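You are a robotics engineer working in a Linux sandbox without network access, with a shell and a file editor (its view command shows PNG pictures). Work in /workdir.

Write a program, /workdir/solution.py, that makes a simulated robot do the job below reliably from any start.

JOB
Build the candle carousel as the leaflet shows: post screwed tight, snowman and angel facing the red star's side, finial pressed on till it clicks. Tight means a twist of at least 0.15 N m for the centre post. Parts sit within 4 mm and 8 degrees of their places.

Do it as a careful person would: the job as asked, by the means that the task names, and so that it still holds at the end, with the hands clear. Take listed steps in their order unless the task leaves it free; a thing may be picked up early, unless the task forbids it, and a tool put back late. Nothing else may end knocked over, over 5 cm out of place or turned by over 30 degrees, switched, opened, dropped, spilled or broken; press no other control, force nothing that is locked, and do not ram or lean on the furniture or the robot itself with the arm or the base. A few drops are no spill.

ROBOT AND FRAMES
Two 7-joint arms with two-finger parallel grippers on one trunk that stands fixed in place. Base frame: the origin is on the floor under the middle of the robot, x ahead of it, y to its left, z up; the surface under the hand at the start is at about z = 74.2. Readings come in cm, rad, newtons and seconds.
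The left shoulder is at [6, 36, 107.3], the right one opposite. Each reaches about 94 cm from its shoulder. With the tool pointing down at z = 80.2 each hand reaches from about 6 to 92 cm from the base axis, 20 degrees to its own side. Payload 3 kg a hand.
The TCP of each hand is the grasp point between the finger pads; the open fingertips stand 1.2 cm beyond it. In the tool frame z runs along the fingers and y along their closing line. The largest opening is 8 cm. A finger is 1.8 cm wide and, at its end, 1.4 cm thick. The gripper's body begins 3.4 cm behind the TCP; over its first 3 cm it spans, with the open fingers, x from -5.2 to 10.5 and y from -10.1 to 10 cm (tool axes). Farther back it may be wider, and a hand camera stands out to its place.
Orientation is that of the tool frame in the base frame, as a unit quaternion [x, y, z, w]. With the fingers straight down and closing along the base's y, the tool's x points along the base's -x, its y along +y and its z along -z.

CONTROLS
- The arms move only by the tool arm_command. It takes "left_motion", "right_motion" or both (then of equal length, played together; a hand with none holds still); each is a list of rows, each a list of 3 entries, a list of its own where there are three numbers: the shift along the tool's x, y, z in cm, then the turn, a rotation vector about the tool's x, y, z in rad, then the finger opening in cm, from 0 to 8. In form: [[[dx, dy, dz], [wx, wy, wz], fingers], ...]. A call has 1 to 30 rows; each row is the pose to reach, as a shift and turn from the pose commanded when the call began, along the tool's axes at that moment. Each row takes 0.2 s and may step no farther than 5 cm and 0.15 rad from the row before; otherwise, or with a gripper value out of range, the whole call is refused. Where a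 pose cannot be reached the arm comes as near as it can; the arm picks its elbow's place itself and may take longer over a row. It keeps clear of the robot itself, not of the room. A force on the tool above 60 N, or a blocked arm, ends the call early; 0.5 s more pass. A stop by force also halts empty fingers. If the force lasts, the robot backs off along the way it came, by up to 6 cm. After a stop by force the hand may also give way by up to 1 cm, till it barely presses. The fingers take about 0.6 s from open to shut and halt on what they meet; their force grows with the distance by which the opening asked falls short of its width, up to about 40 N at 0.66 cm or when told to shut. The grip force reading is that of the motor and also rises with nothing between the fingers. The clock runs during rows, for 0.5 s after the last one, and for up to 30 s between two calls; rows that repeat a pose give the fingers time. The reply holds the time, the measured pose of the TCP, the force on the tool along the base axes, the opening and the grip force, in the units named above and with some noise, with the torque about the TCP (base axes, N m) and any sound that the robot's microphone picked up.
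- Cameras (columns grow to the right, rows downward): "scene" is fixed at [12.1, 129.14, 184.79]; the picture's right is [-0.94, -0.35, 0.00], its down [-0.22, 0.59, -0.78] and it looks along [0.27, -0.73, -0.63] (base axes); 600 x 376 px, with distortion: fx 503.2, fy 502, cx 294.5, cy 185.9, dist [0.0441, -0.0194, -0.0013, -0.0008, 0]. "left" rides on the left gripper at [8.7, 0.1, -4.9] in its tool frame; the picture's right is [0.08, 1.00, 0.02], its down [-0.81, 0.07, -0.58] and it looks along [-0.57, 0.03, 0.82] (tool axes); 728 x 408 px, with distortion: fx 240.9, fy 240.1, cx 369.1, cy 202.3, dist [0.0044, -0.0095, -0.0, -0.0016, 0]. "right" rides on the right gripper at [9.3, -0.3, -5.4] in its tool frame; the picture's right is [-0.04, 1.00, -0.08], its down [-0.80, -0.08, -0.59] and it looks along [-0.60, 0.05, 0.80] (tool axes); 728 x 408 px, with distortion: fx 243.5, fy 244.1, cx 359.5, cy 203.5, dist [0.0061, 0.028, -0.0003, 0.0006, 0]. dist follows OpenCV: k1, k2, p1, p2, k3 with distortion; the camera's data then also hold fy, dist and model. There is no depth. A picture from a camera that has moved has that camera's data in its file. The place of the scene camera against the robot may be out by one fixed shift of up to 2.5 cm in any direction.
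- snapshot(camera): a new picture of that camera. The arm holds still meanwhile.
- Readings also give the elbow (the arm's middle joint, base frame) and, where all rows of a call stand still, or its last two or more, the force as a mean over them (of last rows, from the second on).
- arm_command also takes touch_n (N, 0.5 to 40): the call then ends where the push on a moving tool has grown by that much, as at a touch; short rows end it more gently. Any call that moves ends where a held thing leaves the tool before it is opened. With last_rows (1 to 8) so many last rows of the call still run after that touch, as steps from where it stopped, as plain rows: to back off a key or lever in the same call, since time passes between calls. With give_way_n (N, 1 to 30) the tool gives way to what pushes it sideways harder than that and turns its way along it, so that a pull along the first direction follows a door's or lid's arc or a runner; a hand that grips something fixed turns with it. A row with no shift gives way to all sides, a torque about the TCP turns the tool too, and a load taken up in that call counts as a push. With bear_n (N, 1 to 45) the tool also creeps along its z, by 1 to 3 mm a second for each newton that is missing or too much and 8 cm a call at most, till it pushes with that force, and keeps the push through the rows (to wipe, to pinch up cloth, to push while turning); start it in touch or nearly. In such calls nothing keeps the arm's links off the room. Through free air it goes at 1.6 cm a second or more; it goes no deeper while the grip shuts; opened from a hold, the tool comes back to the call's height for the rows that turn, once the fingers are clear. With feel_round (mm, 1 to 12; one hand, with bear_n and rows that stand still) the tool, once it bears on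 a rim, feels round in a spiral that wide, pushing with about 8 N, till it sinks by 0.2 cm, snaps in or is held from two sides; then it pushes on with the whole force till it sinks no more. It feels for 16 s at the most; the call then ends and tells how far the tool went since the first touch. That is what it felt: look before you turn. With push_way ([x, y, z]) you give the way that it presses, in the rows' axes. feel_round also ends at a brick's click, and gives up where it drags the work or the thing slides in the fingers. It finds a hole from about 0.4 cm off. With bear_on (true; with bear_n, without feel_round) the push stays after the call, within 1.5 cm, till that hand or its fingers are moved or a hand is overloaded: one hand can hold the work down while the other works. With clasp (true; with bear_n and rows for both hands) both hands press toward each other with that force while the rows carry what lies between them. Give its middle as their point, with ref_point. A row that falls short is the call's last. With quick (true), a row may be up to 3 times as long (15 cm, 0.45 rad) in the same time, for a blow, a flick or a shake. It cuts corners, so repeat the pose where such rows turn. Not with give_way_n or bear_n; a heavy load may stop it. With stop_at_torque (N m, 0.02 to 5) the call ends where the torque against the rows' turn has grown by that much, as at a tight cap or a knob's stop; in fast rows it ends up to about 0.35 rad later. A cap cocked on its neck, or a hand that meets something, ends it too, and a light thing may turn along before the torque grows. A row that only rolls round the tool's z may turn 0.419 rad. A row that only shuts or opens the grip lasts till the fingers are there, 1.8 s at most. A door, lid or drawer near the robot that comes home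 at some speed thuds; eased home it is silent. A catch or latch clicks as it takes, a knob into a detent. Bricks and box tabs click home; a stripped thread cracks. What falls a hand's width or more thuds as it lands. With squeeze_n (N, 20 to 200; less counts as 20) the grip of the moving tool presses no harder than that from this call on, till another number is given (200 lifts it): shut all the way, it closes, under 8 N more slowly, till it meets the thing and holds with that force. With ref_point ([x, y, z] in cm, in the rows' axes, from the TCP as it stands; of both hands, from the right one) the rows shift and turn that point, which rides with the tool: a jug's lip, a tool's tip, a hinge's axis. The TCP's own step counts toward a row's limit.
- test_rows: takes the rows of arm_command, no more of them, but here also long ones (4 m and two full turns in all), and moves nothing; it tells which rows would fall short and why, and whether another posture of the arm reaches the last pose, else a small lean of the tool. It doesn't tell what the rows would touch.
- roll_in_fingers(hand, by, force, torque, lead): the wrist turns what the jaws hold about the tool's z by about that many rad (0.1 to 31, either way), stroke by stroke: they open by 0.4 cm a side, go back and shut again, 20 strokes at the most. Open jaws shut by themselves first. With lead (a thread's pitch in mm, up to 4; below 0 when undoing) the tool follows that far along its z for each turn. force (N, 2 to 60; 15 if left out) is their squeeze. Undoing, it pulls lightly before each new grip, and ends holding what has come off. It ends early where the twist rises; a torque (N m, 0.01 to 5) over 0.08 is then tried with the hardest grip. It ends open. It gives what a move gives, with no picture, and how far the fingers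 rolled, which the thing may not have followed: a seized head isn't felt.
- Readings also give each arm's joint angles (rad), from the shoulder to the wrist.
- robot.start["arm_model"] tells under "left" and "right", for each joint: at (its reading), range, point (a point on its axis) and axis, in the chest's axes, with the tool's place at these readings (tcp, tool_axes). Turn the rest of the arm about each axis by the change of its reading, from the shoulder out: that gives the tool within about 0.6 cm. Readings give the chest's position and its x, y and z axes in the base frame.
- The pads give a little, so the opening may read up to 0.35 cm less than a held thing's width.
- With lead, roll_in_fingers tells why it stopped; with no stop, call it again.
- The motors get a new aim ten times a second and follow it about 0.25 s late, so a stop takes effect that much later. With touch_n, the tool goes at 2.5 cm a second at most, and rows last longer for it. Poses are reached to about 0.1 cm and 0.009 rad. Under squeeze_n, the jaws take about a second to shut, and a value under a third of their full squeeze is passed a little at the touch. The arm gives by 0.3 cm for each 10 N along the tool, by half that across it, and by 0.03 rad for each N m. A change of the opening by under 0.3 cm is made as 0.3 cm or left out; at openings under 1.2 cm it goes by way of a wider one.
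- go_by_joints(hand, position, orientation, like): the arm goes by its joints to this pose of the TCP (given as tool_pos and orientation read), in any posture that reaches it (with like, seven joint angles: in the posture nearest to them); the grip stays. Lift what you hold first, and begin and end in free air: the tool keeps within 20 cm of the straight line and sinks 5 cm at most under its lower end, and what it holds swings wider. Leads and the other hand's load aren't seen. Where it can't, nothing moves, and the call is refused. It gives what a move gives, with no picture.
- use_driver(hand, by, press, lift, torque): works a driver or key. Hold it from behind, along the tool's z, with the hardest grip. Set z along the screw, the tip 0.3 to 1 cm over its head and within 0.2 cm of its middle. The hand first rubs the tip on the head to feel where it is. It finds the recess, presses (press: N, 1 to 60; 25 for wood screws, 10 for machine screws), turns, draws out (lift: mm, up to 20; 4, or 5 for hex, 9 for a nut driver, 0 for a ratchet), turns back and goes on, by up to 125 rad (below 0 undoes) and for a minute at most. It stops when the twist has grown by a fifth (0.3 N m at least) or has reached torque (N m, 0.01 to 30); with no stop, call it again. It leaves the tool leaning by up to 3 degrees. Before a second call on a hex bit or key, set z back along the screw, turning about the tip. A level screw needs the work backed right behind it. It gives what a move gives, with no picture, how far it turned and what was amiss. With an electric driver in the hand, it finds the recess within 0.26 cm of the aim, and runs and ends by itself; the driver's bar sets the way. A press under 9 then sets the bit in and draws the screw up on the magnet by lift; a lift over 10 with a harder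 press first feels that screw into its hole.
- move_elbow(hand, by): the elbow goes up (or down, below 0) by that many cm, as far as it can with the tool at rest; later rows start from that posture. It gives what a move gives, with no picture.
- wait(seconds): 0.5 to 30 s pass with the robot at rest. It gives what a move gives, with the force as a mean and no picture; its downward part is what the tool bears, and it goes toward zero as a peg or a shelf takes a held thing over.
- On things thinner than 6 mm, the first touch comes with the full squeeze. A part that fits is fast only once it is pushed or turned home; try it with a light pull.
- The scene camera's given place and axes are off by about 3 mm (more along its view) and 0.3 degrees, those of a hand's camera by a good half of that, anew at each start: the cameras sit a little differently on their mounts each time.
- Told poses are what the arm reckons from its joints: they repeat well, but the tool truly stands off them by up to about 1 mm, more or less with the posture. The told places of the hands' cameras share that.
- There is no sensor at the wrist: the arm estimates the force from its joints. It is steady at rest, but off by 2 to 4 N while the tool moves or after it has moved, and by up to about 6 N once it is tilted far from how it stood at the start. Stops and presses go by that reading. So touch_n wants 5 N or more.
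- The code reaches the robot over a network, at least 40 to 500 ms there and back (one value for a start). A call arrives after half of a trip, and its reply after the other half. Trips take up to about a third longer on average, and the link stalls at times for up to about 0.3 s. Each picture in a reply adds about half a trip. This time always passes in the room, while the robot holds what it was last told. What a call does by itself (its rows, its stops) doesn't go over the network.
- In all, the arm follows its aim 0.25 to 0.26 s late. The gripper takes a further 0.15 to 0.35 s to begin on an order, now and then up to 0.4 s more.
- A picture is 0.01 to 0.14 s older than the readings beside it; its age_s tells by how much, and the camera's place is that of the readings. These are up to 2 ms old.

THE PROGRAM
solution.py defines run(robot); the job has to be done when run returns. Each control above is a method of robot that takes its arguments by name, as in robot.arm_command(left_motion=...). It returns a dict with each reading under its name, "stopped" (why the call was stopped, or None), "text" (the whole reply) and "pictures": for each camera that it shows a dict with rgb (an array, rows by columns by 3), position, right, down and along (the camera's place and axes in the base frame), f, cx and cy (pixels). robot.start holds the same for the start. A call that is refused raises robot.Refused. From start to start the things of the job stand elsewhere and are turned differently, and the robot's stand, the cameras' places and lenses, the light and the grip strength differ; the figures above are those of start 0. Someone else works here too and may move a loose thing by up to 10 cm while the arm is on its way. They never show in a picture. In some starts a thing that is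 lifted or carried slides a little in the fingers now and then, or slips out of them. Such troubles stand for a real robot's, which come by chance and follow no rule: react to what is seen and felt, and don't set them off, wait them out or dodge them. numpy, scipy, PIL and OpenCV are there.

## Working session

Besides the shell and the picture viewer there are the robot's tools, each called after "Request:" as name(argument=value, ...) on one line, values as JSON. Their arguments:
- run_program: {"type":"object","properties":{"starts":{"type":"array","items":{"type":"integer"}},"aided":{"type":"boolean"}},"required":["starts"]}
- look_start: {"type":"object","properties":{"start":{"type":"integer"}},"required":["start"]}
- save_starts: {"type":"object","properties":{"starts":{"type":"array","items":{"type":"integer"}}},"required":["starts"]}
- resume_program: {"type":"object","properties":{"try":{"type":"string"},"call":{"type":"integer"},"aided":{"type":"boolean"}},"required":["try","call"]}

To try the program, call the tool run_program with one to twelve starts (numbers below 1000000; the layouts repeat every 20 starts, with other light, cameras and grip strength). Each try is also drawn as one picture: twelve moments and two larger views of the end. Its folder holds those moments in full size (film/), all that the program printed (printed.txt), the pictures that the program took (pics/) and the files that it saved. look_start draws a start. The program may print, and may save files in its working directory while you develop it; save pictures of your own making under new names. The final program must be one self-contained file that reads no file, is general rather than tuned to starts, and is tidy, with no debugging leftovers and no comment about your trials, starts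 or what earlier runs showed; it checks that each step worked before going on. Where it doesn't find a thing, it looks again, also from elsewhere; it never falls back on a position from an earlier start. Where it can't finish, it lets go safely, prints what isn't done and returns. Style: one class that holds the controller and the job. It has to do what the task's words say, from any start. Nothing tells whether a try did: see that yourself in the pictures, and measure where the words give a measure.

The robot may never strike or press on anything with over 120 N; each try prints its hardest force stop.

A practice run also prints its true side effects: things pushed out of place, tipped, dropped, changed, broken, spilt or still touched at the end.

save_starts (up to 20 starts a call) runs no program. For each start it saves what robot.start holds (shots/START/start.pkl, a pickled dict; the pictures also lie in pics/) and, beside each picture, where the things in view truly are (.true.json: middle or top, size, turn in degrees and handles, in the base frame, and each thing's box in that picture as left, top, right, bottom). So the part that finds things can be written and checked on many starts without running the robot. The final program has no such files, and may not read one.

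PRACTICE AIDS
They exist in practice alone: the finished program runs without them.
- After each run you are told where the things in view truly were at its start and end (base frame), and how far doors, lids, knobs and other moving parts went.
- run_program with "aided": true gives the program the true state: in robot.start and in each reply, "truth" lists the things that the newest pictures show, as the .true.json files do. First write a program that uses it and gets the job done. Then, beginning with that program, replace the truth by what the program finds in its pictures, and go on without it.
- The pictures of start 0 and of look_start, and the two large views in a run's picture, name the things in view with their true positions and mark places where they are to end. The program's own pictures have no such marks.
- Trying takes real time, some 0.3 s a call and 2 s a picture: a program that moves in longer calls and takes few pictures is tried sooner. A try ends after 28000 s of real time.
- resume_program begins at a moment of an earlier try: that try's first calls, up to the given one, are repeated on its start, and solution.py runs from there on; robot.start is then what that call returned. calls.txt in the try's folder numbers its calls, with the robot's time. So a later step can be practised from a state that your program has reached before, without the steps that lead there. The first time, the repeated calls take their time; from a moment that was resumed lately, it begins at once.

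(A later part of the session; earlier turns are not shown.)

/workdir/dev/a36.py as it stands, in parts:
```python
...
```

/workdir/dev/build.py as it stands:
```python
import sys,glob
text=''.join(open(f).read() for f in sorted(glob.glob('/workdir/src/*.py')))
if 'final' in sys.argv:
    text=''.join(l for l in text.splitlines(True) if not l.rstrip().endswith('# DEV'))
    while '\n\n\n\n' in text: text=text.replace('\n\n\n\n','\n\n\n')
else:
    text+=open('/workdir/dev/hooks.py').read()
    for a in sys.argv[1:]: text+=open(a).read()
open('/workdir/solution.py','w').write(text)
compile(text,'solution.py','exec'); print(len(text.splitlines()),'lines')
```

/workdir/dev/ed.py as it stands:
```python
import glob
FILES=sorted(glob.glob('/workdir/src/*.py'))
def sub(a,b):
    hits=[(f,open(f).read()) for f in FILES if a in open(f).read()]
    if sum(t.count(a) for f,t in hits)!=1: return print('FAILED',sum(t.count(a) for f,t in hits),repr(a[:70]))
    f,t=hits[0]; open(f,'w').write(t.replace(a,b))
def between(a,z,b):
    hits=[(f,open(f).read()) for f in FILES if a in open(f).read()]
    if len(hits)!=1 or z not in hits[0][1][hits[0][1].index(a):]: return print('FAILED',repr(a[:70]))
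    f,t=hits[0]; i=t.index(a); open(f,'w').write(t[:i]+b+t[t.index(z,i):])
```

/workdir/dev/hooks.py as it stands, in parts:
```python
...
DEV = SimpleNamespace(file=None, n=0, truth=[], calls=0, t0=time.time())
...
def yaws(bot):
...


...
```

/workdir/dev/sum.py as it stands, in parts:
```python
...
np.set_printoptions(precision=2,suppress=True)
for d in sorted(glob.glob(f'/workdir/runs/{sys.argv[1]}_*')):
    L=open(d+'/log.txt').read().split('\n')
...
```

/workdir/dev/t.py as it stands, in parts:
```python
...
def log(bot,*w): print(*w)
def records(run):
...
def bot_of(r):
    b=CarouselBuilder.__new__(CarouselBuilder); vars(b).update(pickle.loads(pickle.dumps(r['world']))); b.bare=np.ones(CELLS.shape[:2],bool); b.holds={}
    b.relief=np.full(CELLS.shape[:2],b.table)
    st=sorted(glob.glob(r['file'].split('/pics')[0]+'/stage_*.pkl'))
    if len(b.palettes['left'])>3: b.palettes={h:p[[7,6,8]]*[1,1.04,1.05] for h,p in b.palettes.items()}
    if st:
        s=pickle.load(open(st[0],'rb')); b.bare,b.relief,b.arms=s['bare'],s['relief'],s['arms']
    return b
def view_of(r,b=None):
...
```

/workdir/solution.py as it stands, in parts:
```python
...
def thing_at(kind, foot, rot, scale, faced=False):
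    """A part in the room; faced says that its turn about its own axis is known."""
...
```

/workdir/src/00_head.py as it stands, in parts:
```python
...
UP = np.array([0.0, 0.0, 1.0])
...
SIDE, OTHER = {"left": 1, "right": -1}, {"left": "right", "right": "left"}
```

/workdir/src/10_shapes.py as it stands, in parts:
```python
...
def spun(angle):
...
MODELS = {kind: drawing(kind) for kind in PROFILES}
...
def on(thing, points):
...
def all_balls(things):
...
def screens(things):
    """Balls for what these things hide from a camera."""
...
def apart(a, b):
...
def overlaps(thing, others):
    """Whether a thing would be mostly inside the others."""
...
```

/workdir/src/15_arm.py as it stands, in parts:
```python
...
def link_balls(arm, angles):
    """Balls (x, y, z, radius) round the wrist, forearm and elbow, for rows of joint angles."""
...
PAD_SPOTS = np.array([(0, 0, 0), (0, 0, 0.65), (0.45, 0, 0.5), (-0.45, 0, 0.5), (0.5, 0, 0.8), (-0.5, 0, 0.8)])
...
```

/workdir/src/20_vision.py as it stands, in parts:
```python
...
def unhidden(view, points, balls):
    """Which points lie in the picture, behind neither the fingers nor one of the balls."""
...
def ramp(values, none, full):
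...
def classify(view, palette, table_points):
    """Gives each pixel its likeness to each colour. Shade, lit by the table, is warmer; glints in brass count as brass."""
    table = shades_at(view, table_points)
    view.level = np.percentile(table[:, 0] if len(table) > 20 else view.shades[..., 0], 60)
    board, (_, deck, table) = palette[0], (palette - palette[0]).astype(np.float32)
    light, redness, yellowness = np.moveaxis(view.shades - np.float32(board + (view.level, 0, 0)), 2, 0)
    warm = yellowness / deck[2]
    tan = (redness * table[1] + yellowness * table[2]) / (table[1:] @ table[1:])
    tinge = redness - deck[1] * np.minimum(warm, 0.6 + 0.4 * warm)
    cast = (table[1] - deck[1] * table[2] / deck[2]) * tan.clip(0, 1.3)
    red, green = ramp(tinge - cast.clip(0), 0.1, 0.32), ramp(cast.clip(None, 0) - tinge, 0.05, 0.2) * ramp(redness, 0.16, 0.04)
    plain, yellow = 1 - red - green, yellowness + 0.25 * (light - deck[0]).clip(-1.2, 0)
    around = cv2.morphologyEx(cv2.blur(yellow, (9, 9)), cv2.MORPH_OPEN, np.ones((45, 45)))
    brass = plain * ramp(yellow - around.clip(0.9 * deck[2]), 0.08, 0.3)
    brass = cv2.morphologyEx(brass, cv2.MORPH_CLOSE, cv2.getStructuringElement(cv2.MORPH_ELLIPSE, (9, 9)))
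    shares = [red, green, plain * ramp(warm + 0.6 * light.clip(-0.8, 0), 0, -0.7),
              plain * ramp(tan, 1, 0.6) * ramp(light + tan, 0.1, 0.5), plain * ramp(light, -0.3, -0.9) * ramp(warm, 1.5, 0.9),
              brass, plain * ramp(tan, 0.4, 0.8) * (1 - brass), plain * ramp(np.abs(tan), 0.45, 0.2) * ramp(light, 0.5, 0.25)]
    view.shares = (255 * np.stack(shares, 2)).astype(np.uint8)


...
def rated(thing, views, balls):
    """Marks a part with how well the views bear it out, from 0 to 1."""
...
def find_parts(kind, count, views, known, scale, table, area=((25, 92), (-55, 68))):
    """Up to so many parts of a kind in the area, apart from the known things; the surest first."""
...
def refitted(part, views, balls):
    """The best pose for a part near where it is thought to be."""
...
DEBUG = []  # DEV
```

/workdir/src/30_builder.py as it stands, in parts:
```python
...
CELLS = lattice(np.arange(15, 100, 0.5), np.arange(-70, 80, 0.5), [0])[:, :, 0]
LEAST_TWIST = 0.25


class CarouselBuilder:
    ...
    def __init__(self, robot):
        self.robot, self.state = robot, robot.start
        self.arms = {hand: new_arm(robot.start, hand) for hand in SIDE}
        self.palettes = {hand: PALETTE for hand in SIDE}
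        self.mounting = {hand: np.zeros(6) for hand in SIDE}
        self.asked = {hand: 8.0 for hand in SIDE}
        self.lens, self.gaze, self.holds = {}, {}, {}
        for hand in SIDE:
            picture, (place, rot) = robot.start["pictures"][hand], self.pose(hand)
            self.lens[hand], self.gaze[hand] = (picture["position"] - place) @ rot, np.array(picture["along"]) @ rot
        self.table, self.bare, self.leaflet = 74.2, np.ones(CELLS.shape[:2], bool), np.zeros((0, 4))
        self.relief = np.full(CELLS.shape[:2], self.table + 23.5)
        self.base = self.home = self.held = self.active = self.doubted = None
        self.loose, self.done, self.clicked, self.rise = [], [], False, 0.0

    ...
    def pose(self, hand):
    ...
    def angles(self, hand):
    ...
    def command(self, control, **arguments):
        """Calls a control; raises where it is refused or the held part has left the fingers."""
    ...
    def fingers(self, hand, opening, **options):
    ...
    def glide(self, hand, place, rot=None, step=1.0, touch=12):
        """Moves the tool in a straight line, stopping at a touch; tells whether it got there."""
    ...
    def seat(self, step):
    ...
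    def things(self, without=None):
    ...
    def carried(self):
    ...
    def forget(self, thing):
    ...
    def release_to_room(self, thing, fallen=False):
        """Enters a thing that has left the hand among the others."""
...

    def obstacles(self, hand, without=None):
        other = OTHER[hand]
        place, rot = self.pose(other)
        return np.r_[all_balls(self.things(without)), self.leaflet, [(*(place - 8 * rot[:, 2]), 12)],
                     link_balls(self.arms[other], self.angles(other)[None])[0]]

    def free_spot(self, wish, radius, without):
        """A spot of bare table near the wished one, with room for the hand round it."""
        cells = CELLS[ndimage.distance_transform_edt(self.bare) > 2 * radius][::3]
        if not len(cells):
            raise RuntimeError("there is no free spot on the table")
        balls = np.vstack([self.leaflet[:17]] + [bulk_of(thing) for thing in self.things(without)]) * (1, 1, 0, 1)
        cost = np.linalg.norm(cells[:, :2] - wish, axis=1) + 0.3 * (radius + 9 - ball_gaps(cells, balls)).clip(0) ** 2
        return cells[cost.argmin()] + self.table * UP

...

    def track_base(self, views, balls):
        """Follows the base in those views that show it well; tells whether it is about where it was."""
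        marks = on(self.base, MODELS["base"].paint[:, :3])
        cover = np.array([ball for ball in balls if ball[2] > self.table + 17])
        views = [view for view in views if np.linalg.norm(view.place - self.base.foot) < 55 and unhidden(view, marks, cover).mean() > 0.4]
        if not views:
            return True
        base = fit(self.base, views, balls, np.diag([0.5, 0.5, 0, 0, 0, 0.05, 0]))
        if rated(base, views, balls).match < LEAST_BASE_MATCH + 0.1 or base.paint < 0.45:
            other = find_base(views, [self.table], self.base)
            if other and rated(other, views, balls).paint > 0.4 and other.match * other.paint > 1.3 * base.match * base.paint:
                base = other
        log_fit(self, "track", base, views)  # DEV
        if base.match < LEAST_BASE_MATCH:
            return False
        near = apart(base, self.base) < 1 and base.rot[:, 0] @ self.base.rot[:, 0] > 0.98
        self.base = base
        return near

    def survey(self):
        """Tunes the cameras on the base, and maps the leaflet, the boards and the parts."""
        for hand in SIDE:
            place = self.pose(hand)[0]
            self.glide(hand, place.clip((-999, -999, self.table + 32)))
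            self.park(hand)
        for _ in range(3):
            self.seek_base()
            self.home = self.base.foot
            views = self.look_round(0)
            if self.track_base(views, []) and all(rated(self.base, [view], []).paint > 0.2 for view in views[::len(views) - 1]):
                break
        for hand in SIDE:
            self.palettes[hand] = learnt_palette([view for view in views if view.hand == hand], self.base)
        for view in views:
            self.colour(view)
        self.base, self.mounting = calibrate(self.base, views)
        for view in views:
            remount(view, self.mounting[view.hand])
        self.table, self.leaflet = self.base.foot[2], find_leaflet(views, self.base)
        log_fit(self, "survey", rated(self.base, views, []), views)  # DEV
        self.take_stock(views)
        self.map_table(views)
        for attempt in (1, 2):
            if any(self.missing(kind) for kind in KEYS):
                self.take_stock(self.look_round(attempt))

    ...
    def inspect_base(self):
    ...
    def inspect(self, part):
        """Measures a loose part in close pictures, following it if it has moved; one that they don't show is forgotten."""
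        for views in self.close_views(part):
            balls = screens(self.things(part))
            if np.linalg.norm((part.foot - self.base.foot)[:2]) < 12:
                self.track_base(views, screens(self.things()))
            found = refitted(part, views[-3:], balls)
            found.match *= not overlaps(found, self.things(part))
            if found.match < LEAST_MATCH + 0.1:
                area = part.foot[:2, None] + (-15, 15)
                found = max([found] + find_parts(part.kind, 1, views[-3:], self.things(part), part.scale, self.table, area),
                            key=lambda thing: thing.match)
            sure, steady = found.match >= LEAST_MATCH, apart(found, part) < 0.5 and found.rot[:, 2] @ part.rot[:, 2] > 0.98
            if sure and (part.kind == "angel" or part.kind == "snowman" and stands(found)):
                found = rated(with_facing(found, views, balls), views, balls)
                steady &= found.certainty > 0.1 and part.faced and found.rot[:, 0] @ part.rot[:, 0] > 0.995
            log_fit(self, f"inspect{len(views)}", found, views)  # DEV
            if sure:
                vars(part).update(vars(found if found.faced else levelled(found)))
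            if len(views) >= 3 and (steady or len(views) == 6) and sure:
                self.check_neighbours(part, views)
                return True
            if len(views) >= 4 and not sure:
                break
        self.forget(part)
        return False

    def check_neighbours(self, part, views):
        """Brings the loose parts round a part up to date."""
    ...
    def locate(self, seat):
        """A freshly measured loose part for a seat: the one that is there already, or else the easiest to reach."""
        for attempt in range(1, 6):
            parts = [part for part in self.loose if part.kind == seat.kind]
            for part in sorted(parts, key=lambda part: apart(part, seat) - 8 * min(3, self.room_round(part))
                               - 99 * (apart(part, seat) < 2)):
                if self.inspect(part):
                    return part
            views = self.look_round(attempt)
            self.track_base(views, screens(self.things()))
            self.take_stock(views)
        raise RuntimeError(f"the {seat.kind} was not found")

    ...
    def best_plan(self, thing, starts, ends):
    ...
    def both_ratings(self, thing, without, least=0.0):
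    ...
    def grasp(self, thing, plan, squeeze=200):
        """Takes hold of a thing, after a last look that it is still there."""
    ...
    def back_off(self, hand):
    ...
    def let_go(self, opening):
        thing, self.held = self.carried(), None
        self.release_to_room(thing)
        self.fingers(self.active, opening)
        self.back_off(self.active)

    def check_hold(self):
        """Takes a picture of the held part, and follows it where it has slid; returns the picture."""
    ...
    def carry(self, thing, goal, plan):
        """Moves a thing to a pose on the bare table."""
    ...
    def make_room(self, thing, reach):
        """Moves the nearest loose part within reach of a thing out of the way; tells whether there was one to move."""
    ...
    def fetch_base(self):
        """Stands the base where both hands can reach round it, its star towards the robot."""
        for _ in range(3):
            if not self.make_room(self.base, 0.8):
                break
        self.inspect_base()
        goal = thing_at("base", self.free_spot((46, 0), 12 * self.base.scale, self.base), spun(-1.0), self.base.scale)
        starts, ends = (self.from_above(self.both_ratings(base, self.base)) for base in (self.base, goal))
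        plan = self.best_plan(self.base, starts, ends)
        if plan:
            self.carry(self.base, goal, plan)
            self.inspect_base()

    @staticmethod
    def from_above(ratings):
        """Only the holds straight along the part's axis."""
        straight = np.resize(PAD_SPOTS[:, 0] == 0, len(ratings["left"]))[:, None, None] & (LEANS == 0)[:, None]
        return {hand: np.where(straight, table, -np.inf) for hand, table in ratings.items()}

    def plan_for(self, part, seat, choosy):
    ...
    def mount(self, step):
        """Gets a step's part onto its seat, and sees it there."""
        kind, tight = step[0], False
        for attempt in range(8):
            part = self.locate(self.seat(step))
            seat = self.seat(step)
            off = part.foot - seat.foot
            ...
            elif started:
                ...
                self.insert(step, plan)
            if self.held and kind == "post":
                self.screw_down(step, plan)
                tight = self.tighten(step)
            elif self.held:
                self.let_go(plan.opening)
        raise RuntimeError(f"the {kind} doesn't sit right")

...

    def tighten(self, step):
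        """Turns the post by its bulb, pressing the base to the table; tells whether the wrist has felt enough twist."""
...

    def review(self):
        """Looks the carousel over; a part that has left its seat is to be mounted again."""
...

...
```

```bash
cd /workdir && cat > /tmp/e2.py <<'E'
exec(open('/workdir/dev/ed.py').read())
between('    def obstacles(self','    def free_spot(','''    def obstacles(self, hand, without=None):
        """Balls for all that a hand has to keep clear of; the other arm counts unless it has yet to be parked."""
        other = OTHER[hand]
        place, rot = self.pose(other)
        arm = np.r_[[(*(place - 8 * rot[:, 2]), 12)], link_balls(self.arms[other], self.angles(other)[None])[0]]
        return np.r_[all_balls(self.things(without) + self.lost), self.leaflet, arm[:0] if other == self.active else arm]

''')
sub('self.loose, self.done, self.clicked, self.rise = [], [], False, 0.0','self.loose, self.lost, self.done, self.clicked, self.rise = [], [], [], False, 0.0')
sub('''        self.forget(part)
        return False
''','''        self.forget(part)
        self.lost.append(part)
        return False
''')
sub('''                if self.inspect(part):
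                    return part
''','''                if self.inspect(part):
                    self.lost = []
                    return part
''')
sub("one that they don't show is forgotten.","one that they don't show counts as lost.")
between('        starts, ends = (self.from_above(self.both_ratings(base','    @staticmethod','''        starts, ends = (self.both_ratings(base, self.base) for base in (self.base, goal))
        plan = self.best_plan(self.base, starts, self.from_above(ends)) or self.best_plan(self.base, starts, ends)
        if plan:
            self.carry(self.base, goal, plan)
            self.inspect_base()
        elif self.make_room(self.base, 12):
            self.fetch_base()

''')
sub('''            if self.track_base(views, []) and all(rated(self.base, [view], []).paint > 0.2 for view in views[::len(views) - 1]):
                break
''','''            if self.track_base(views, []) and all(rated(self.base, [view], []).paint > 0.2 for view in self.showing_base(views, [])):
                break
''')
between('    def track_base(self','        if not views:','''    def showing_base(self, views, balls):
        """Those views in which neither the fingers nor the fan hide most of the base."""
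        marks, cover = on(self.base, MODELS["base"].paint[:, :3]), np.array([ball for ball in balls if ball[2] > self.table + 17])
        return [view for view in views if np.linalg.norm(view.place - self.base.foot) < 55 and unhidden(view, marks, cover).mean() > 0.4]

    def track_base(self, views, balls):
        """Follows the base in those views that show it well; tells whether it is about where it was."""
        views = self.showing_base(views, balls)
''')
sub('''        """Gets a step's part onto its seat, and sees it there."""
        kind, tight = step[0], False
        for attempt in range(8):
            part = self.locate(self.seat(step))
''','''        """Gets a step's part onto its seat and sees it there; the finial is felt and heard there instead."""
        kind, tight, felt = step[0], False, None
        for attempt in range(8):
            part = felt or self.locate(self.seat(step))
''')
sub('''            if self.held and kind == "post":
''','''            placed = bool(self.held)
            if placed and kind == "post":
''')
sub('''            elif self.held:
                self.let_go(plan.opening)
''','''            elif placed:
                part = self.let_go(plan.opening)
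            felt = part if kind == "finial" and (placed or started and self.clicked) else None
''')
sub('''        self.fingers(self.active, opening)
        self.back_off(self.active)
''','''        self.fingers(self.active, opening)
        self.back_off(self.active)
        return thing
''')
between('    def tighten(self','    def review(','''    def twist_on(self, hand):
        """The torque on the wrist about the vertical, as a mean of several readings."""
        readings = []
        for _ in range(4):
            self.command("wait", seconds=0.5)
            readings.append(self.state[hand + "_wrist_torque"][2])
        log(self, "torques", readings, self.state[hand + "_contact_force"], yaws(self))  # DEV
        return np.mean(readings)

    def tighten(self, step):
        """Turns the post by its bulb, pressing the base to the table; tells whether the wrist has felt enough twist."""
        for push, squeeze, enough in ((0.45, 32, 0.3), (0.55, 200, 0.23), (0.8, 200, 0.2), (0.3, 200, 0.2)):
            post = self.locate(self.seat(step))
            if apart(post, self.seat(step)) > 0.6:
                break
            tables = self.both_ratings(post, post)
            for table in tables.values():
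                table[:] = np.min([np.roll(table, k, 2) for k in range(3)], 0)
                table[np.arange(len(table)) != len(PAD_SPOTS)] = -np.inf
            plan = self.best_plan(post, tables, tables)
            if not plan:
                break
            self.grasp(post, plan, squeeze)
            hand, (place, rot) = plan.hand, self.pose(plan.hand)
            self.glide(hand, place - push * UP, rot, 0.2, None)
            for _ in range(3):
                place, rot = self.pose(hand)
                self.glide(hand, place, spun(-0.16) @ rot, 0.2, None)
            twist = self.twist_on(hand)
            self.release_to_room(self.carried())
            self.held = None
            self.fingers(hand, plan.opening)
            twist -= self.twist_on(hand)
            log(self, "twist", round(twist, 2))  # DEV
            self.back_off(hand)
            if twist >= enough:
                self.rise += post.foot[2] - self.seat(step).foot[2]
                return True
        return False

''')
sub('LEAST_TWIST = 0.25\n','')
E
python /tmp/e2.py; sed -i 's/b.holds={}$/b.holds={}; b.lost=[]/' dev/t.py; python dev/a36.py | sed -n '12,34p' | cut -c1-60; cat dev/tclose.py | head -40; cat dev/tsurvey.py | head -30
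```

```text
start left
  -50 ...................555.. 0.8
  -42 ...................555.. 1.6
  -35 ....................55.. 1.8
  -25 ....................55.. 1.8
  -15 ...................555.. 1.6
   15 .......444.............. 1.6
   25 ........44.............. 1.8
   35 ........44.............. 1.8
start right
  -50 555...............555..5 0.8
  -42 555...............5555.. 1.7
  -35 555............555555555 1.9
  -25 5555..........5555555555 2.0
  -15 55555........5555555555. 2.0
    0 .1111111111111111111111. 1.9
   15 ..444444444444444....... 2.0
   25 ..44444444444444........ 2.0
   35 ...444444444444......... 1.9
70 [[ 0.4   0.84 -0.    1.56  0.    0.75  0.4 ]] [0.49]
72 [[ 0.4   0.9  -0.    1.45  0.    0.8   0.4 ]] [0.43]
74 [[ 0.4   0.96 -0.    1.32  0.    0.86  0.4 ]] [0.37]
76 [[ 0.4   1.04 -0.    1.17  0.    0.93  0.4 ]] [0.3]
exec(open('/workdir/dev/labels.py').read().split("if __name__")[0])
import re
for run in sys.argv[1:]:
  R=records(run); ns=sorted(R)
  for l in open(glob.glob(f'/workdir/runs/{run}*')[0]+'/log.txt'):
    m=re.match(r' *(\d+) +\d+ +(inspect3|pregrasp d\S+|believed) (\w+)',l)
    if not m: continue
    n=int(m[1]); r=R[n]; b=bot_of(r); k=m[3]; sc=(b.base or b.held).scale
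    V=[view_of(R[i],b) for i in ns[ns.index(n)-(2 if m[2]=='inspect3' else 0):ns.index(n)+1]]
    TT=true_things(r['truth'],sc); t=[t for t in TT if t.kind==k]
    if not t: continue
    t=min(t,key=lambda t:np.linalg.norm(t.foot-r['pose'][0])); O=[o for o in TT if o is not t]; balls=screens(O); t.faced=k=='base'
    f=rated(fit(t,V,balls,freedom_of(t,.2,.001)),V,balls); o='%d %s %s m%.2f p%.2f e%.2f'%(n,m[2][:8],k,f.match,f.paint,apart(f,t))
    if m[2]=='inspect3':
        F=find_parts(k,1,V,O,sc,b.table,t.foot[:2,None]+(-15,15))
        o+=' | search '+''.join('m%.2f e%.2f'%(f.match,apart(f,t)) for f in F)+' x%.2f'%max([0]+[f.match for f in DEBUG if f and apart(f,t)>2])
    for bb in TT:
        if bb.kind=='base' and k!='base':
            balls=screens(TT); f=rated(fit(bb,V,balls,np.diag([.5,.5,0,0,0,.05,0])),V,balls); g=rated(fit(moved(bb,[2,1.5,0],np.eye(3)),V,balls,np.diag([.5,.5,0,0,0,.05,0])),V,balls)
            o+=' | base n%d d%.0f m%.2f p%.2f e%.2f off: m%.2f e%.1f'%(len(outline(bb,V[-1],balls)[0]),np.linalg.norm(bb.foot-V[-1].place),f.match,f.paint,apart(f,bb),g.match,apart(g,bb))
    print(o)
exec(open('/workdir/dev/t.py').read())
for st in (20,22,25,28,33,37):
    V,b,T=survey(f'011_start{st}',False)
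    known=[b]; o='%d base m%.2f p%.2f'%(st,rated(b,V,[]).match,b.paint)
    for k in KEYS:
        F=find_parts(k,4 if k=='candle' else 1,V,known,b.scale,b.foot[2]); known+=F
        o+=('\n    ' if k in('snowman','fan') else ' ')+k
        for f in F:
            t=min((t for (n,_),t in T.items() if n==k),key=lambda t:np.linalg.norm(t['centre']-middle_of(f)))
            o+=' [e%.2f t%d/%d m%.2f p%.2f]'%(np.linalg.norm(t['centre']-middle_of(f)),np.degrees(np.arccos(f.rot[2,2].clip(-1,1))),t['tilt'],f.match,f.paint)
        o+=' x%.2f'%max([0]+[f.match for f in DEBUG if f and all(apart(f,g)>2 for g in F)])
    print(o)
```

```bash
cd /workdir && python - <<'E'
exec(open('/workdir/dev/ed.py').read())
sub('''    brass = plain * ramp(yellow''','''    brass = (1 - green - ramp(tinge - cast.clip(0), *BR)) * ramp(yellow''')
E
cat > dev/tfin.py <<'E'
exec(open('/workdir/dev/t.py').read())
import re
def log(*a): pass
for d in sorted(glob.glob(f'/workdir/runs/{sys.argv[1]}_*')):
    R=records(d.split('/')[-1]); ns=sorted(R); L=open(d+'/log.txt').read()
    hits=[int(m) for m in re.findall(r'(?m)^ *(\d+) +\d+ +inspect3 finial',L)]
    if not hits: continue
    ks=int(re.search(r'(?m)^ *(\d+) +\d+ +survey',L)[1]); o=d[-2:]
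    for BR in ((.1,.32),(.25,.47)):
        b=bot_of(R[ns[ns.index(ks)+1]]); V=[view_of(R[n],b) for n in ns[ns.index(ks)-9:ns.index(ks)+1]]
        F=find_parts('finial',1,V,[t for t in b.things() if t.kind!='finial'],b.base.scale,b.table)
        o+=' || survey %.2f x%.2f'%(F[0].match if F else 0,max([0]+[f.match for f in DEBUG if f and not overlaps(f,b.things()) and all(apart(f,g)>2 for g in F)]))
        for n in (hits[0],hits[-1]):
            b=bot_of(R[n]); V=[view_of(R[i],b) for i in ns[ns.index(n)-2:ns.index(n)+1]]; p=[t for t in b.loose if t.kind=='finial'][0]
            f=refitted(p,V,screens(b.things(p))); o+=' | m%.2f p%.2f'%(f.match,f.paint)
    print(o,flush=True)
E
python dev/tfin.py 019 > /tmp/f1.txt 2>&1 & cd /workdir; python dev/tfin.py 020; wait; cat /tmp/f1.txt
```

```text
20 || survey 0.51 x0.18 | m0.59 p0.72 | m0.55 p0.83 || survey 0.50 x0.18 | m0.59 p0.72 | m0.55 p0.84
21 || survey 0.59 x0.00 | m0.56 p0.89 | m0.53 p0.81 || survey 0.59 x0.17 | m0.55 p0.90 | m0.52 p0.81
24 || survey 0.53 x0.00 | m0.58 p0.86 | m0.57 p0.78 || survey 0.52 x0.00 | m0.58 p0.86 | m0.57 p0.78
27 || survey 0.55 x0.29 | m0.52 p0.79 | m0.51 p0.67 || survey 0.55 x0.29 | m0.52 p0.79 | m0.51 p0.66
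29 || survey 0.55 x0.27 | m0.53 p0.85 | m0.49 p0.78 || survey 0.55 x0.27 | m0.53 p0.85 | m0.50 p0.79
30 || survey 0.57 x0.19 | m0.47 p0.79 | m0.48 p0.76 || survey 0.56 x0.19 | m0.47 p0.80 | m0.48 p0.78
31 || survey 0.56 x0.29 | m0.49 p0.48 | m0.36 p0.41 || survey 0.56 x0.30 | m0.52 p0.73 | m0.39 p0.51
32 || survey 0.58 x0.18 | m0.43 p0.82 | m0.47 p0.71 || survey 0.58 x0.18 | m0.43 p0.82 | m0.47 p0.71
34 || survey 0.57 x0.32 | m0.51 p0.88 | m0.49 p0.74 || survey 0.57 x0.32 | m0.51 p0.86 | m0.49 p0.73
38 || survey 0.53 x0.35 | m0.48 p0.88 | m0.57 p0.85 || survey 0.53 x0.35 | m0.48 p0.88 | m0.57 p0.85
39 || survey 0.58 x0.34 | m0.50 p0.86 | m0.50 p0.62 || survey 0.58 x0.34 | m0.50 p0.86 | m0.50 p0.62
15 || survey 0.55 x0.00 | m0.57 p0.80 | m0.50 p0.80 || survey 0.54 x0.00 | m0.57 p0.80 | m0.50 p0.80
21 || survey 0.58 x0.00 | m0.56 p0.89 | m0.41 p0.50 || survey 0.58 x0.00 | m0.56 p0.89 | m0.43 p0.53
22 || survey 0.52 x0.27 | m0.56 p0.87 | m0.53 p0.81 || survey 0.51 x0.22 | m0.56 p0.87 | m0.53 p0.81
23 || survey 0.52 x0.00 | m0.51 p0.87 | m0.48 p0.81 || survey 0.52 x0.00 | m0.50 p0.87 | m0.48 p0.79
24 || survey 0.50 x0.00 | m0.55 p0.82 | m0.54 p0.79 || survey 0.52 x0.00 | m0.55 p0.82 | m0.55 p0.79
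25 || survey 0.43 x0.00 | m0.54 p0.76 | m0.58 p0.66 || survey 0.38 x0.00 | m0.54 p0.80 | m0.58 p0.76
26 || survey 0.48 x0.00 | m0.51 p0.84 | m0.53 p0.80 || survey 0.48 x0.00 | m0.51 p0.84 | m0.53 p0.80
28 || survey 0.57 x0.23 | m0.52 p0.88 | m0.51 p0.69 || survey 0.57 x0.42 | m0.52 p0.88 | m0.50 p0.68
37 || survey 0.57 x0.39 | m0.54 p0.84 | m0.48 p0.85 || survey 0.57 x0.44 | m0.54 p0.84 | m0.48 p0.83
```

```bash
cd /workdir && python - <<'E'
exec(open('/workdir/dev/ed.py').read())
sub('*BR))','0.17, 0.4))')
between('''        for _ in range(3):
            if not self.make_room(self.base, 0.8):''','    @staticmethod','''        for reach in (0.8, 6, 12):
            for _ in range(3):
                if not self.make_room(self.base, reach):
                    break
            self.inspect_base()
            goal = thing_at("base", self.free_spot((46, 0), 12 * self.base.scale, self.base), spun(-1.0), self.base.scale)
            starts, ends = (self.both_ratings(base, self.base) for base in (self.base, goal))
            plan = self.best_plan(self.base, starts, self.from_above(ends)) or self.best_plan(self.base, starts, ends)
            if plan:
                self.carry(self.base, goal, plan)
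                return self.inspect_base()

''')
E
python dev/build.py; python -m pyflakes solution.py 2>&1 | head
```

```text
1787 lines
python3.13: No module named pyflakes
```

Request:
run_program(starts=[42,43,44,45,46,48,49,51,53,55,56,57], aided=true)

```text
start 42: the program ran to its end; ended at 2423 s after 856 calls; force stops 0; side effects: none; picture: runs/021_start42/film.png
truly, at the start (base frame, cm): carousel base middle [65.3, 3.5, 75.1], turned -103.0 degrees; fan wheel middle [66.6, 31.5, 75.5], turned 18.0 degrees; wooden tree middle [73.6, -15.7, 77.4], turned -134.0 degrees; wooden snowman middle [60.4, -17.9, 77.2], turned 51.0 degrees; wooden angel middle [67.9, -7.2, 75.5], turned -2.0 degrees; thin candle middle [57.1, -20.4, 77.4], turned 28.0 degrees; thin candle middle [62.7, -23.4, 77.4], turned -38.0 degrees; thin candle middle [69.8, -19.9, 77.4], turned 80.0 degrees; thin candle middle [75.4, -19.3, 77.4], turned -110.0 degrees; centre post middle [51.4, 23.3, 83.1], turned -7.0 degrees; brass finial middle [46.2, 30.3, 74.3], turned 129.0 degrees; fan board middle [62.7, 29.5, 74.7], turned -90.0 degrees; carousel leaflet middle [89.2, 4.3, 87.0], turned -89.0 degrees
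truly, at the end (base frame, cm): carousel base middle [47.0, -0.1, 75.1], turned 81.0 degrees; fan wheel middle [47.1, -0.1, 91.4], turned 103.0 degrees; wooden tree middle [42.2, 0.7, 78.8], turned -84.0 degrees; wooden snowman middle [47.4, -4.7, 78.7], turned 82.0 degrees; wooden angel middle [48.8, 4.1, 78.5], turned 78.0 degrees; thin candle middle [42.5, 6.2, 78.8], turned -129.0 degrees; thin candle middle [40.8, -4.6, 78.8], turned 44.0 degrees; thin candle middle [53.3, 4.4, 78.8], turned -74.0 degrees; thin candle middle [51.6, -6.2, 78.9], turned 137.0 degrees; centre post middle [47.0, -0.1, 84.9], turned -128.0 degrees; brass finial middle [47.0, -0.1, 94.4], turned 6.0 degrees
Trouble: the candle slipped out of the fingers.
The carousel is built.

start 43: the program ran to its end; ended at 1380 s after 589 calls; force stops 0; side effects: none; picture: runs/021_start43/film.png
truly, at the start (base frame, cm): carousel base middle [66.8, 13.6, 75.1], turned 172.0 degrees; fan wheel middle [72.9, 35.6, 75.4], turned 145.0 degrees; wooden tree middle [61.8, -6.7, 77.4], turned 95.0 degrees; wooden snowman middle [82.4, -18.8, 76.3], turned -81.0 degrees; wooden angel middle [66.0, -10.0, 77.0], turned 27.0 degrees; thin candle middle [63.1, -12.8, 77.4], turned 142.0 degrees; thin candle middle [68.2, -14.0, 77.4], turned 37.0 degrees; thin candle middle [71.2, -14.0, 77.4], turned -71.0 degrees; thin candle middle [77.5, -10.1, 77.4], turned -27.0 degrees; centre post middle [57.3, 33.3, 83.0], turned -32.0 degrees; brass finial middle [53.1, 40.6, 74.2], turned 54.0 degrees; fan board middle [69.2, 36.2, 74.6], turned -99.0 degrees; candle board middle [70.2, -10.3, 74.2], turned -80.0 degrees; carousel leaflet middle [94.5, 16.4, 86.5], turned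 -86.0 degrees
truly, at the end (base frame, cm): carousel base middle [43.2, 1.7, 75.1], turned -67.0 degrees; fan wheel middle [43.2, 1.6, 91.2], turned 79.0 degrees; wooden tree middle [47.8, 3.6, 78.8], turned 28.0 degrees; wooden snowman middle [40.5, 5.2, 78.6], turned -67.0 degrees; wooden angel middle [44.0, -2.8, 78.4], turned -67.0 degrees; thin candle middle [50.3, -1.2, 78.8], turned -133.0 degrees; thin candle middle [36.1, 4.6, 78.8], turned 2.0 degrees; thin candle middle [40.3, -5.4, 78.8], turned -140.0 degrees; thin candle middle [46.1, 8.7, 78.8], turned -95.0 degrees; centre post middle [43.2, 1.7, 84.8], turned 51.0 degrees; brass finial middle [43.2, 1.7, 94.2], turned 114.0 degrees
The carousel is built.

start 44: the program ran to its end; ended at 1578 s after 573 calls; force stops 0; side effects: none; picture: runs/021_start44/film.png
truly, at the start (base frame, cm): carousel base middle [71.8, 13.1, 75.0], turned 8.0 degrees; fan wheel middle [74.9, 36.1, 75.3], turned 92.0 degrees; wooden tree middle [64.2, -5.5, 77.4], turned 154.0 degrees; wooden snowman middle [83.2, -0.4, 77.2], turned 106.0 degrees; wooden angel middle [74.5, -2.1, 77.0], turned 136.0 degrees; thin candle middle [64.1, -10.3, 77.4], turned -125.0 degrees; thin candle middle [69.3, -6.8, 77.4], turned 118.0 degrees; thin candle middle [74.6, -7.2, 77.4], turned 3.0 degrees; thin candle middle [82.4, -10.3, 77.4], turned 60.0 degrees; centre post middle [63.2, 27.7, 83.2], turned 36.0 degrees; brass finial middle [63.9, 49.8, 74.1], turned -150.0 degrees; candle board middle [73.9, -5.1, 74.1], turned -85.0 degrees; fan board middle [71.0, 35.8, 74.5], turned -86.0 degrees
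truly, at the end (base frame, cm): carousel base middle [46.0, 1.1, 75.0], turned -81.0 degrees; fan wheel middle [46.0, 1.1, 91.9], turned 23.0 degrees; wooden tree middle [51.1, 1.9, 78.8], turned 73.0 degrees; wooden snowman middle [44.2, 5.5, 78.6], turned -77.0 degrees; wooden angel middle [45.6, -3.7, 78.4], turned -79.0 degrees; thin candle middle [52.5, -3.6, 78.8], turned -115.0 degrees; thin candle middle [50.7, 7.6, 78.8], turned 39.0 degrees; thin candle middle [39.5, 5.8, 78.8], turned -66.0 degrees; thin candle middle [41.3, -5.4, 78.8], turned 95.0 degrees; centre post middle [46.0, 1.1, 85.1], turned 173.0 degrees; brass finial middle [46.0, 1.1, 95.0], turned 94.0 degrees
The carousel is built.

start 45: the program ran to its end; ended at 1716 s after 625 calls; force stops 0; side effects: none; picture: runs/021_start45/film.png
truly, at the start (base frame, cm): carousel base middle [70.7, -2.0, 75.3], turned -93.0 degrees; fan wheel middle [74.0, 25.4, 75.7], turned -16.0 degrees; wooden tree middle [53.1, -15.0, 77.8], turned 47.0 degrees; wooden snowman middle [77.8, -12.2, 74.9], turned -65.0 degrees; wooden angel middle [65.6, -17.0, 77.4], turned -7.0 degrees; thin candle middle [54.5, -22.8, 77.8], turned -55.0 degrees; thin candle middle [61.1, -25.4, 77.8], turned 18.0 degrees; thin candle middle [64.6, -27.5, 77.8], turned 21.0 degrees; thin candle middle [73.7, -24.0, 77.8], turned 98.0 degrees; centre post middle [59.0, 23.2, 84.0], turned -149.0 degrees; brass finial middle [58.3, 28.9, 75.3], turned 81.0 degrees; fan board middle [70.1, 26.3, 74.8], turned -104.0 degrees; candle board middle [64.0, -21.9, 74.4], turned -91.0 degrees; carousel leaflet middle [95.0, 0.6, 86.0], turned -102.0 degrees
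truly, at the end (base frame, cm): carousel base middle [43.6, 4.3, 75.3], turned -89.0 degrees; fan wheel middle [43.6, 4.3, 93.0], turned -110.0 degrees; wooden tree middle [48.9, 4.3, 79.4], turned -43.0 degrees; wooden snowman middle [42.4, 9.1, 79.2], turned -88.0 degrees; wooden angel middle [42.4, -0.6, 79.0], turned -88.0 degrees; thin candle middle [49.6, -1.6, 79.4], turned -131.0 degrees; thin candle middle [49.4, 10.3, 79.4], turned -73.0 degrees; thin candle middle [37.6, 10.1, 79.4], turned -69.0 degrees; thin candle middle [37.7, -1.7, 79.4], turned 8.0 degrees; centre post middle [43.6, 4.3, 85.9], turned -69.0 degrees; brass finial middle [43.6, 4.3, 96.2], turned 79.0 degrees
Trouble: the candle has moved.
The carousel is built.

start 46: the program ran to its end; ended at 1428 s after 536 calls; force stops 0; side effects: none; picture: runs/021_start46/film.png
truly, at the start (base frame, cm): carousel base middle [63.3, 17.9, 76.5], turned -67.0 degrees; fan wheel middle [64.1, 42.3, 76.8], turned -177.0 degrees; wooden tree middle [56.4, -3.4, 78.8], turned 164.0 degrees; wooden snowman middle [75.5, -3.9, 78.6], turned 27.0 degrees; wooden angel middle [59.3, -1.9, 78.5], turned -20.0 degrees; thin candle middle [57.8, -9.8, 78.8], turned 51.0 degrees; thin candle middle [65.7, -5.1, 78.8], turned -59.0 degrees; thin candle middle [70.9, -8.8, 78.8], turned 156.0 degrees; thin candle middle [73.7, -8.6, 78.8], turned 30.0 degrees; centre post middle [56.2, 30.4, 84.5], turned -33.0 degrees; brass finial middle [52.1, 48.8, 75.6], turned 170.0 degrees; candle board middle [66.8, -3.9, 75.7], turned -86.0 degrees; fan board middle [61.3, 39.4, 76.0], turned -73.0 degrees
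truly, at the end (base frame, cm): carousel base middle [37.7, 3.0, 76.5], turned -70.0 degrees; fan wheel middle [37.7, 3.0, 92.9], turned 114.0 degrees; wooden tree middle [42.3, 4.7, 80.3], turned 65.0 degrees; wooden snowman middle [35.1, 6.8, 80.1], turned -69.0 degrees; wooden angel middle [38.2, -1.6, 79.9], turned -69.0 degrees; thin candle middle [41.0, 10.1, 80.3], turned -127.0 degrees; thin candle middle [30.7, 6.3, 80.3], turned 128.0 degrees; thin candle middle [34.4, -4.1, 80.3], turned -37.0 degrees; centre post middle [37.7, 3.0, 86.3], turned 46.0 degrees; brass finial middle [37.7, 3.0, 95.9], turned 114.0 degrees; fan board middle [61.3, 39.4, 76.0], turned -73.0 degrees
Trouble: the base slipped out of the fingers.
The carousel is built.

start 48: the program ran to its end; ended at 1522 s after 603 calls; force stops 0; side effects: none; picture: runs/021_start48/film.png
truly, at the start (base frame, cm): carousel base middle [58.7, 18.9, 76.0], turned 177.0 degrees; fan wheel middle [65.8, 44.6, 76.4], turned -159.0 degrees; wooden tree middle [55.1, 2.8, 77.6], turned -79.0 degrees; wooden snowman middle [67.2, -0.6, 78.3], turned -144.0 degrees; wooden angel middle [64.6, -9.0, 78.1], turned -161.0 degrees; thin candle middle [63.3, -6.3, 78.5], turned -110.0 degrees; thin candle middle [67.1, -6.3, 78.5], turned -56.0 degrees; thin candle middle [72.5, -4.8, 78.5], turned -135.0 degrees; thin candle middle [76.3, -4.9, 78.5], turned -147.0 degrees; centre post middle [52.5, 38.0, 84.5], turned 14.0 degrees; brass finial middle [54.0, 54.8, 75.1], turned 38.0 degrees; fan board middle [61.8, 44.3, 75.5], turned -85.0 degrees; candle board middle [68.8, -2.2, 75.1], turned -74.0 degrees
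truly, at the end (base frame, cm): carousel base middle [41.4, -12.4, 76.0], turned -61.0 degrees; fan wheel middle [41.5, -12.5, 93.3], turned 139.0 degrees; wooden tree middle [46.1, -9.9, 80.0], turned -140.0 degrees; wooden snowman middle [38.1, -8.9, 79.8], turned -61.0 degrees; wooden angel middle [42.7, -17.1, 79.6], turned -60.0 degrees; thin candle middle [49.3, -14.7, 80.0], turned 52.0 degrees; thin candle middle [43.8, -4.5, 80.0], turned -73.0 degrees; thin candle middle [33.6, -10.1, 80.0], turned -134.0 degrees; thin candle middle [39.1, -20.3, 80.0], turned -132.0 degrees; centre post middle [41.4, -12.4, 86.4], turned 105.0 degrees; brass finial middle [41.4, -12.4, 96.5], turned -10.0 degrees; fan board middle [61.8, 44.3, 75.5], turned -85.0 degrees
The carousel is built.

start 49: the program ran to its end; ended at 1937 s after 679 calls; force stops 0; side effects: none; picture: runs/021_start49/film.png
truly, at the start (base frame, cm): carousel base middle [73.3, 14.9, 76.1], turned -62.0 degrees; fan wheel middle [70.2, 38.7, 76.4], turned -148.0 degrees; wooden tree middle [65.0, -5.9, 78.7], turned 99.0 degrees; wooden snowman middle [80.7, -12.0, 78.5], turned 161.0 degrees; wooden angel middle [73.3, -2.9, 78.3], turned 152.0 degrees; thin candle middle [65.8, -10.5, 78.7], turned -17.0 degrees; thin candle middle [70.1, -13.0, 78.7], turned -116.0 degrees; thin candle middle [76.1, -13.7, 78.7], turned 124.0 degrees; thin candle middle [83.3, -10.6, 78.7], turned 44.0 degrees; centre post middle [57.8, 27.8, 85.2], turned 62.0 degrees; brass finial middle [53.1, 39.8, 76.1], turned 114.0 degrees; fan board middle [68.4, 37.5, 75.5], turned -71.0 degrees; candle board middle [75.3, -7.9, 75.1], turned -97.0 degrees
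truly, at the end (base frame, cm): carousel base middle [42.9, 2.7, 76.1], turned -77.0 degrees; fan wheel middle [70.2, 38.7, 76.4], turned -148.0 degrees; wooden tree middle [48.4, 4.0, 80.3], turned 26.0 degrees; wooden snowman middle [40.4, 7.4, 80.1], turned -72.0 degrees; wooden angel middle [42.9, -2.5, 79.9], turned -74.0 degrees; thin candle middle [50.4, -1.9, 80.3], turned 56.0 degrees; thin candle middle [40.2, 1.2, 77.3], turned -173.0 degrees; thin candle middle [35.4, 7.4, 80.3], turned 48.0 degrees; thin candle middle [54.5, -26.0, 77.7], turned 131.0 degrees; centre post middle [42.9, 2.7, 87.3], turned 158.0 degrees; brass finial middle [53.3, 39.9, 76.1], turned 50.0 degrees
Trouble: the candle doesn't go into its seat.
While setting a part down: the candle slipped out of the fingers.
Trouble: there is no way to take the candle.
Trouble: there is no way to take the candle.
Trouble: there is no way to take the candle.
Trouble: there is no way to take the candle.
Trouble: there is no way to take the candle.
Trouble: there is no way to take the candle.
Giving up: it failed too often.
Not done: candle, candle, fan, finial.

start 51: the program ran to its end; ended at 2040 s after 924 calls; force stops 0; side effects: none; picture: runs/021_start51/film.png
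truly, at the start (base frame, cm): carousel base middle [71.4, 1.5, 75.7], turned 5.0 degrees; fan wheel middle [71.0, 23.1, 76.1], turned 79.0 degrees; wooden tree middle [63.8, -15.0, 78.1], turned -180.0 degrees; wooden snowman middle [79.8, -13.2, 77.9], turned -113.0 degrees; wooden angel middle [73.6, -15.9, 77.7], turned 127.0 degrees; thin candle middle [63.8, -26.1, 78.1], turned 70.0 degrees; thin candle middle [69.7, -20.6, 78.1], turned 169.0 degrees; thin candle middle [74.5, -19.9, 78.1], turned -116.0 degrees; thin candle middle [79.7, -18.8, 78.1], turned 136.0 degrees; centre post middle [57.3, 19.7, 83.8], turned -137.0 degrees; brass finial middle [62.6, 38.5, 74.9], turned -86.0 degrees; fan board middle [67.3, 23.6, 75.3], turned -98.0 degrees; candle board middle [70.7, -18.7, 74.9], turned -80.0 degrees
truly, at the end (base frame, cm): carousel base middle [71.5, 1.7, 75.7], turned 5.0 degrees; fan wheel middle [71.0, 23.1, 76.1], turned 79.0 degrees; wooden tree middle [63.8, -15.0, 78.1], turned -180.0 degrees; wooden snowman middle [57.2, 39.5, 75.3], turned 71.0 degrees; wooden angel middle [46.3, 27.3, 76.8], turned 133.0 degrees; thin candle middle [39.5, -33.0, 77.2], turned -51.0 degrees; thin candle middle [65.9, -20.4, 75.4], turned -88.0 degrees; thin candle middle [48.6, -25.9, 77.2], turned -116.0 degrees; thin candle middle [79.7, -18.8, 78.1], turned 136.0 degrees; centre post middle [57.3, 19.7, 83.8], turned -137.0 degrees; brass finial middle [62.6, 38.5, 74.9], turned -86.0 degrees
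Trouble: the base has moved.
Trouble: the fingers didn't get round the base as planned.
Trouble: the base has moved.
Trouble: the fingers didn't get round the base as planned.
Trouble: the fingers didn't get round the finial as planned.
Trouble: the fingers didn't get round the base as planned.
Giving up: it failed too often.
Not done: post, tree, angel, snowman, candle, candle, candle, candle, fan, finial.

start 53: the program ran to its end; ended at 1202 s after 492 calls; force stops 0; side effects: none; picture: runs/021_start53/film.png
truly, at the start (base frame, cm): carousel base middle [65.2, 9.9, 77.0], turned -65.0 degrees; fan wheel middle [66.7, 33.2, 77.4], turned 178.0 degrees; wooden tree middle [70.8, -21.8, 78.7], turned 178.0 degrees; wooden snowman middle [60.5, -12.6, 79.4], turned -129.0 degrees; wooden angel middle [69.0, -9.1, 79.2], turned -98.0 degrees; thin candle middle [62.4, -16.8, 79.7], turned 125.0 degrees; thin candle middle [67.5, -15.5, 79.7], turned 43.0 degrees; thin candle middle [74.0, -12.4, 79.7], turned -144.0 degrees; thin candle middle [82.1, -10.4, 79.7], turned -96.0 degrees; centre post middle [52.6, 26.0, 86.1], turned 149.0 degrees; brass finial middle [52.6, 32.3, 77.0], turned 79.0 degrees; fan board middle [64.2, 32.9, 76.5], turned -98.0 degrees; candle board middle [71.2, -11.9, 76.1], turned -69.0 degrees
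truly, at the end (base frame, cm): carousel base middle [43.9, 2.0, 77.0], turned -58.0 degrees; fan wheel middle [43.9, 2.1, 95.6], turned 120.0 degrees; wooden tree middle [48.6, 4.9, 81.3], turned -135.0 degrees; wooden snowman middle [40.1, 5.6, 81.0], turned -56.0 degrees; wooden angel middle [45.6, -2.9, 80.8], turned -60.0 degrees; thin candle middle [52.5, 0.1, 81.3], turned 173.0 degrees; thin candle middle [45.9, 10.7, 81.3], turned 35.0 degrees; thin candle middle [35.3, 4.0, 81.3], turned 156.0 degrees; thin candle middle [41.9, -6.6, 81.3], turned -67.0 degrees; centre post middle [43.9, 2.0, 88.1], turned 141.0 degrees; brass finial middle [43.9, 2.0, 99.0], turned 106.0 degrees
The carousel is built.

start 55: the program ran to its end; ended at 1663 s after 688 calls; force stops 0; side effects: none; picture: runs/021_start55/film.png
truly, at the start (base frame, cm): carousel base middle [70.6, 15.1, 75.8], turned -95.0 degrees; fan wheel middle [69.3, 42.0, 76.2], turned 132.0 degrees; wooden tree middle [75.3, -1.3, 78.3], turned -33.0 degrees; wooden snowman middle [60.1, -7.1, 78.1], turned 92.0 degrees; wooden angel middle [69.6, -3.8, 77.9], turned 145.0 degrees; thin candle middle [64.6, -14.0, 78.3], turned 16.0 degrees; thin candle middle [69.9, -9.3, 78.3], turned 96.0 degrees; thin candle middle [74.9, -12.1, 78.3], turned 149.0 degrees; thin candle middle [80.7, -7.7, 78.3], turned 94.0 degrees; centre post middle [57.4, 31.5, 84.5], turned 57.0 degrees; brass finial middle [55.2, 37.5, 75.8], turned -110.0 degrees; fan board middle [67.1, 37.7, 75.3], turned -87.0 degrees; candle board middle [71.3, -7.5, 74.9], turned -69.0 degrees; carousel leaflet middle [96.4, 20.5, 87.7], turned -83.0 degrees
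truly, at the end (base frame, cm): carousel base middle [44.9, 6.6, 75.8], turned -59.0 degrees; fan wheel middle [44.9, 6.6, 93.6], turned 87.0 degrees; wooden tree middle [49.5, 9.3, 79.9], turned -93.0 degrees; wooden snowman middle [41.4, 10.1, 79.7], turned -59.0 degrees; wooden angel middle [46.3, 1.7, 79.5], turned -59.0 degrees; thin candle middle [46.9, 14.8, 79.9], turned -46.0 degrees; thin candle middle [53.1, 4.4, 79.9], turned -146.0 degrees; thin candle middle [36.7, 8.6, 79.9], turned -136.0 degrees; thin candle middle [42.8, -1.7, 79.9], turned -116.0 degrees; centre post middle [44.9, 6.6, 86.5], turned -159.0 degrees; brass finial middle [44.9, 6.6, 96.9], turned -133.0 degrees
Trouble: the base slipped out of the fingers.
Trouble: the candle has moved.
Trouble: the finial slipped out of the fingers.
Trouble: the finial slipped out of the fingers.
The carousel is built.

start 56: the program ran to its end; ended at 1393 s after 517 calls; force stops 0; side effects: none; picture: runs/021_start56/film.png
truly, at the start (base frame, cm): carousel base middle [76.4, -5.6, 75.8], turned -105.0 degrees; fan wheel middle [79.3, 23.7, 76.2], turned 42.0 degrees; wooden tree middle [65.1, -26.8, 78.3], turned -26.0 degrees; wooden snowman middle [70.4, -28.1, 78.1], turned -149.0 degrees; wooden angel middle [72.8, -22.9, 77.9], turned -154.0 degrees; thin candle middle [66.8, -31.2, 78.3], turned -67.0 degrees; thin candle middle [72.6, -32.0, 78.3], turned 47.0 degrees; thin candle middle [76.5, -28.5, 78.3], turned 158.0 degrees; thin candle middle [83.7, -29.2, 78.3], turned -118.0 degrees; centre post middle [67.0, 11.4, 84.5], turned 112.0 degrees; brass finial middle [59.3, 18.9, 74.9], turned 19.0 degrees; fan board middle [76.5, 17.8, 75.3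], turned -85.0 degrees; candle board middle [74.5, -27.8, 74.9], turned -76.0 degrees
truly, at the end (base frame, cm): carousel base middle [48.9, -0.6, 75.8], turned -64.0 degrees; fan wheel middle [48.9, -0.7, 93.5], turned -20.0 degrees; wooden tree middle [53.6, 1.7, 79.9], turned 165.0 degrees; wooden snowman middle [45.8, 3.2, 79.7], turned -63.0 degrees; wooden angel middle [49.9, -5.4, 79.5], turned -65.0 degrees; thin candle middle [56.8, -3.4, 79.9], turned -9.0 degrees; thin candle middle [41.0, 2.2, 79.9], turned -17.0 degrees; thin candle middle [46.2, -8.5, 79.9], turned -124.0 degrees; centre post middle [48.9, -0.6, 86.4], turned -37.0 degrees; brass finial middle [48.9, -0.6, 96.7], turned 81.0 degrees
The carousel is built.

start 57: the program ran to its end; ended at 1531 s after 614 calls; force stops 0; side effects: none; picture: runs/021_start57/film.png
truly, at the start (base frame, cm): carousel base middle [66.1, 7.4, 76.3], turned -90.0 degrees; fan wheel middle [64.2, 32.7, 76.6], turned 40.0 degrees; wooden tree middle [61.1, -28.0, 75.8], turned -2.0 degrees; wooden snowman middle [74.3, -11.2, 78.5], turned 20.0 degrees; wooden angel middle [52.0, -10.0, 77.4], turned -61.0 degrees; thin candle middle [56.0, -19.3, 78.7], turned -110.0 degrees; thin candle middle [62.9, -18.0, 78.7], turned 78.0 degrees; thin candle middle [67.1, -20.2, 78.7], turned 42.0 degrees; thin candle middle [72.7, -20.1, 78.7], turned -134.0 degrees; centre post middle [54.7, 26.0, 84.4], turned -46.0 degrees; brass finial middle [48.3, 29.6, 75.5], turned -151.0 degrees; candle board middle [65.7, -14.7, 75.5], turned -92.0 degrees; fan board middle [61.8, 34.1, 75.8], turned -70.0 degrees; carousel leaflet middle [89.1, 6.6, 88.5], turned -87.0 degrees
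truly, at the end (base frame, cm): carousel base middle [41.4, 7.2, 76.3], turned -80.0 degrees; fan wheel middle [41.4, 7.2, 92.8], turned -40.0 degrees; wooden tree middle [46.3, 8.1, 80.1], turned 130.0 degrees; wooden snowman middle [39.6, 11.4, 79.9], turned -78.0 degrees; wooden angel middle [41.0, 2.6, 79.7], turned -81.0 degrees; thin candle middle [47.7, 2.6, 80.1], turned -159.0 degrees; thin candle middle [45.9, 13.6, 80.1], turned -2.0 degrees; thin candle middle [35.0, 11.8, 80.1], turned -36.0 degrees; thin candle middle [36.8, 0.9, 80.1], turned 155.0 degrees; centre post middle [41.4, 7.2, 86.2], turned -158.0 degrees; brass finial middle [41.4, 7.2, 95.9], turned -61.0 degrees; fan board middle [61.8, 34.1, 75.8], turned -70.0 degrees
The carousel is built.
```

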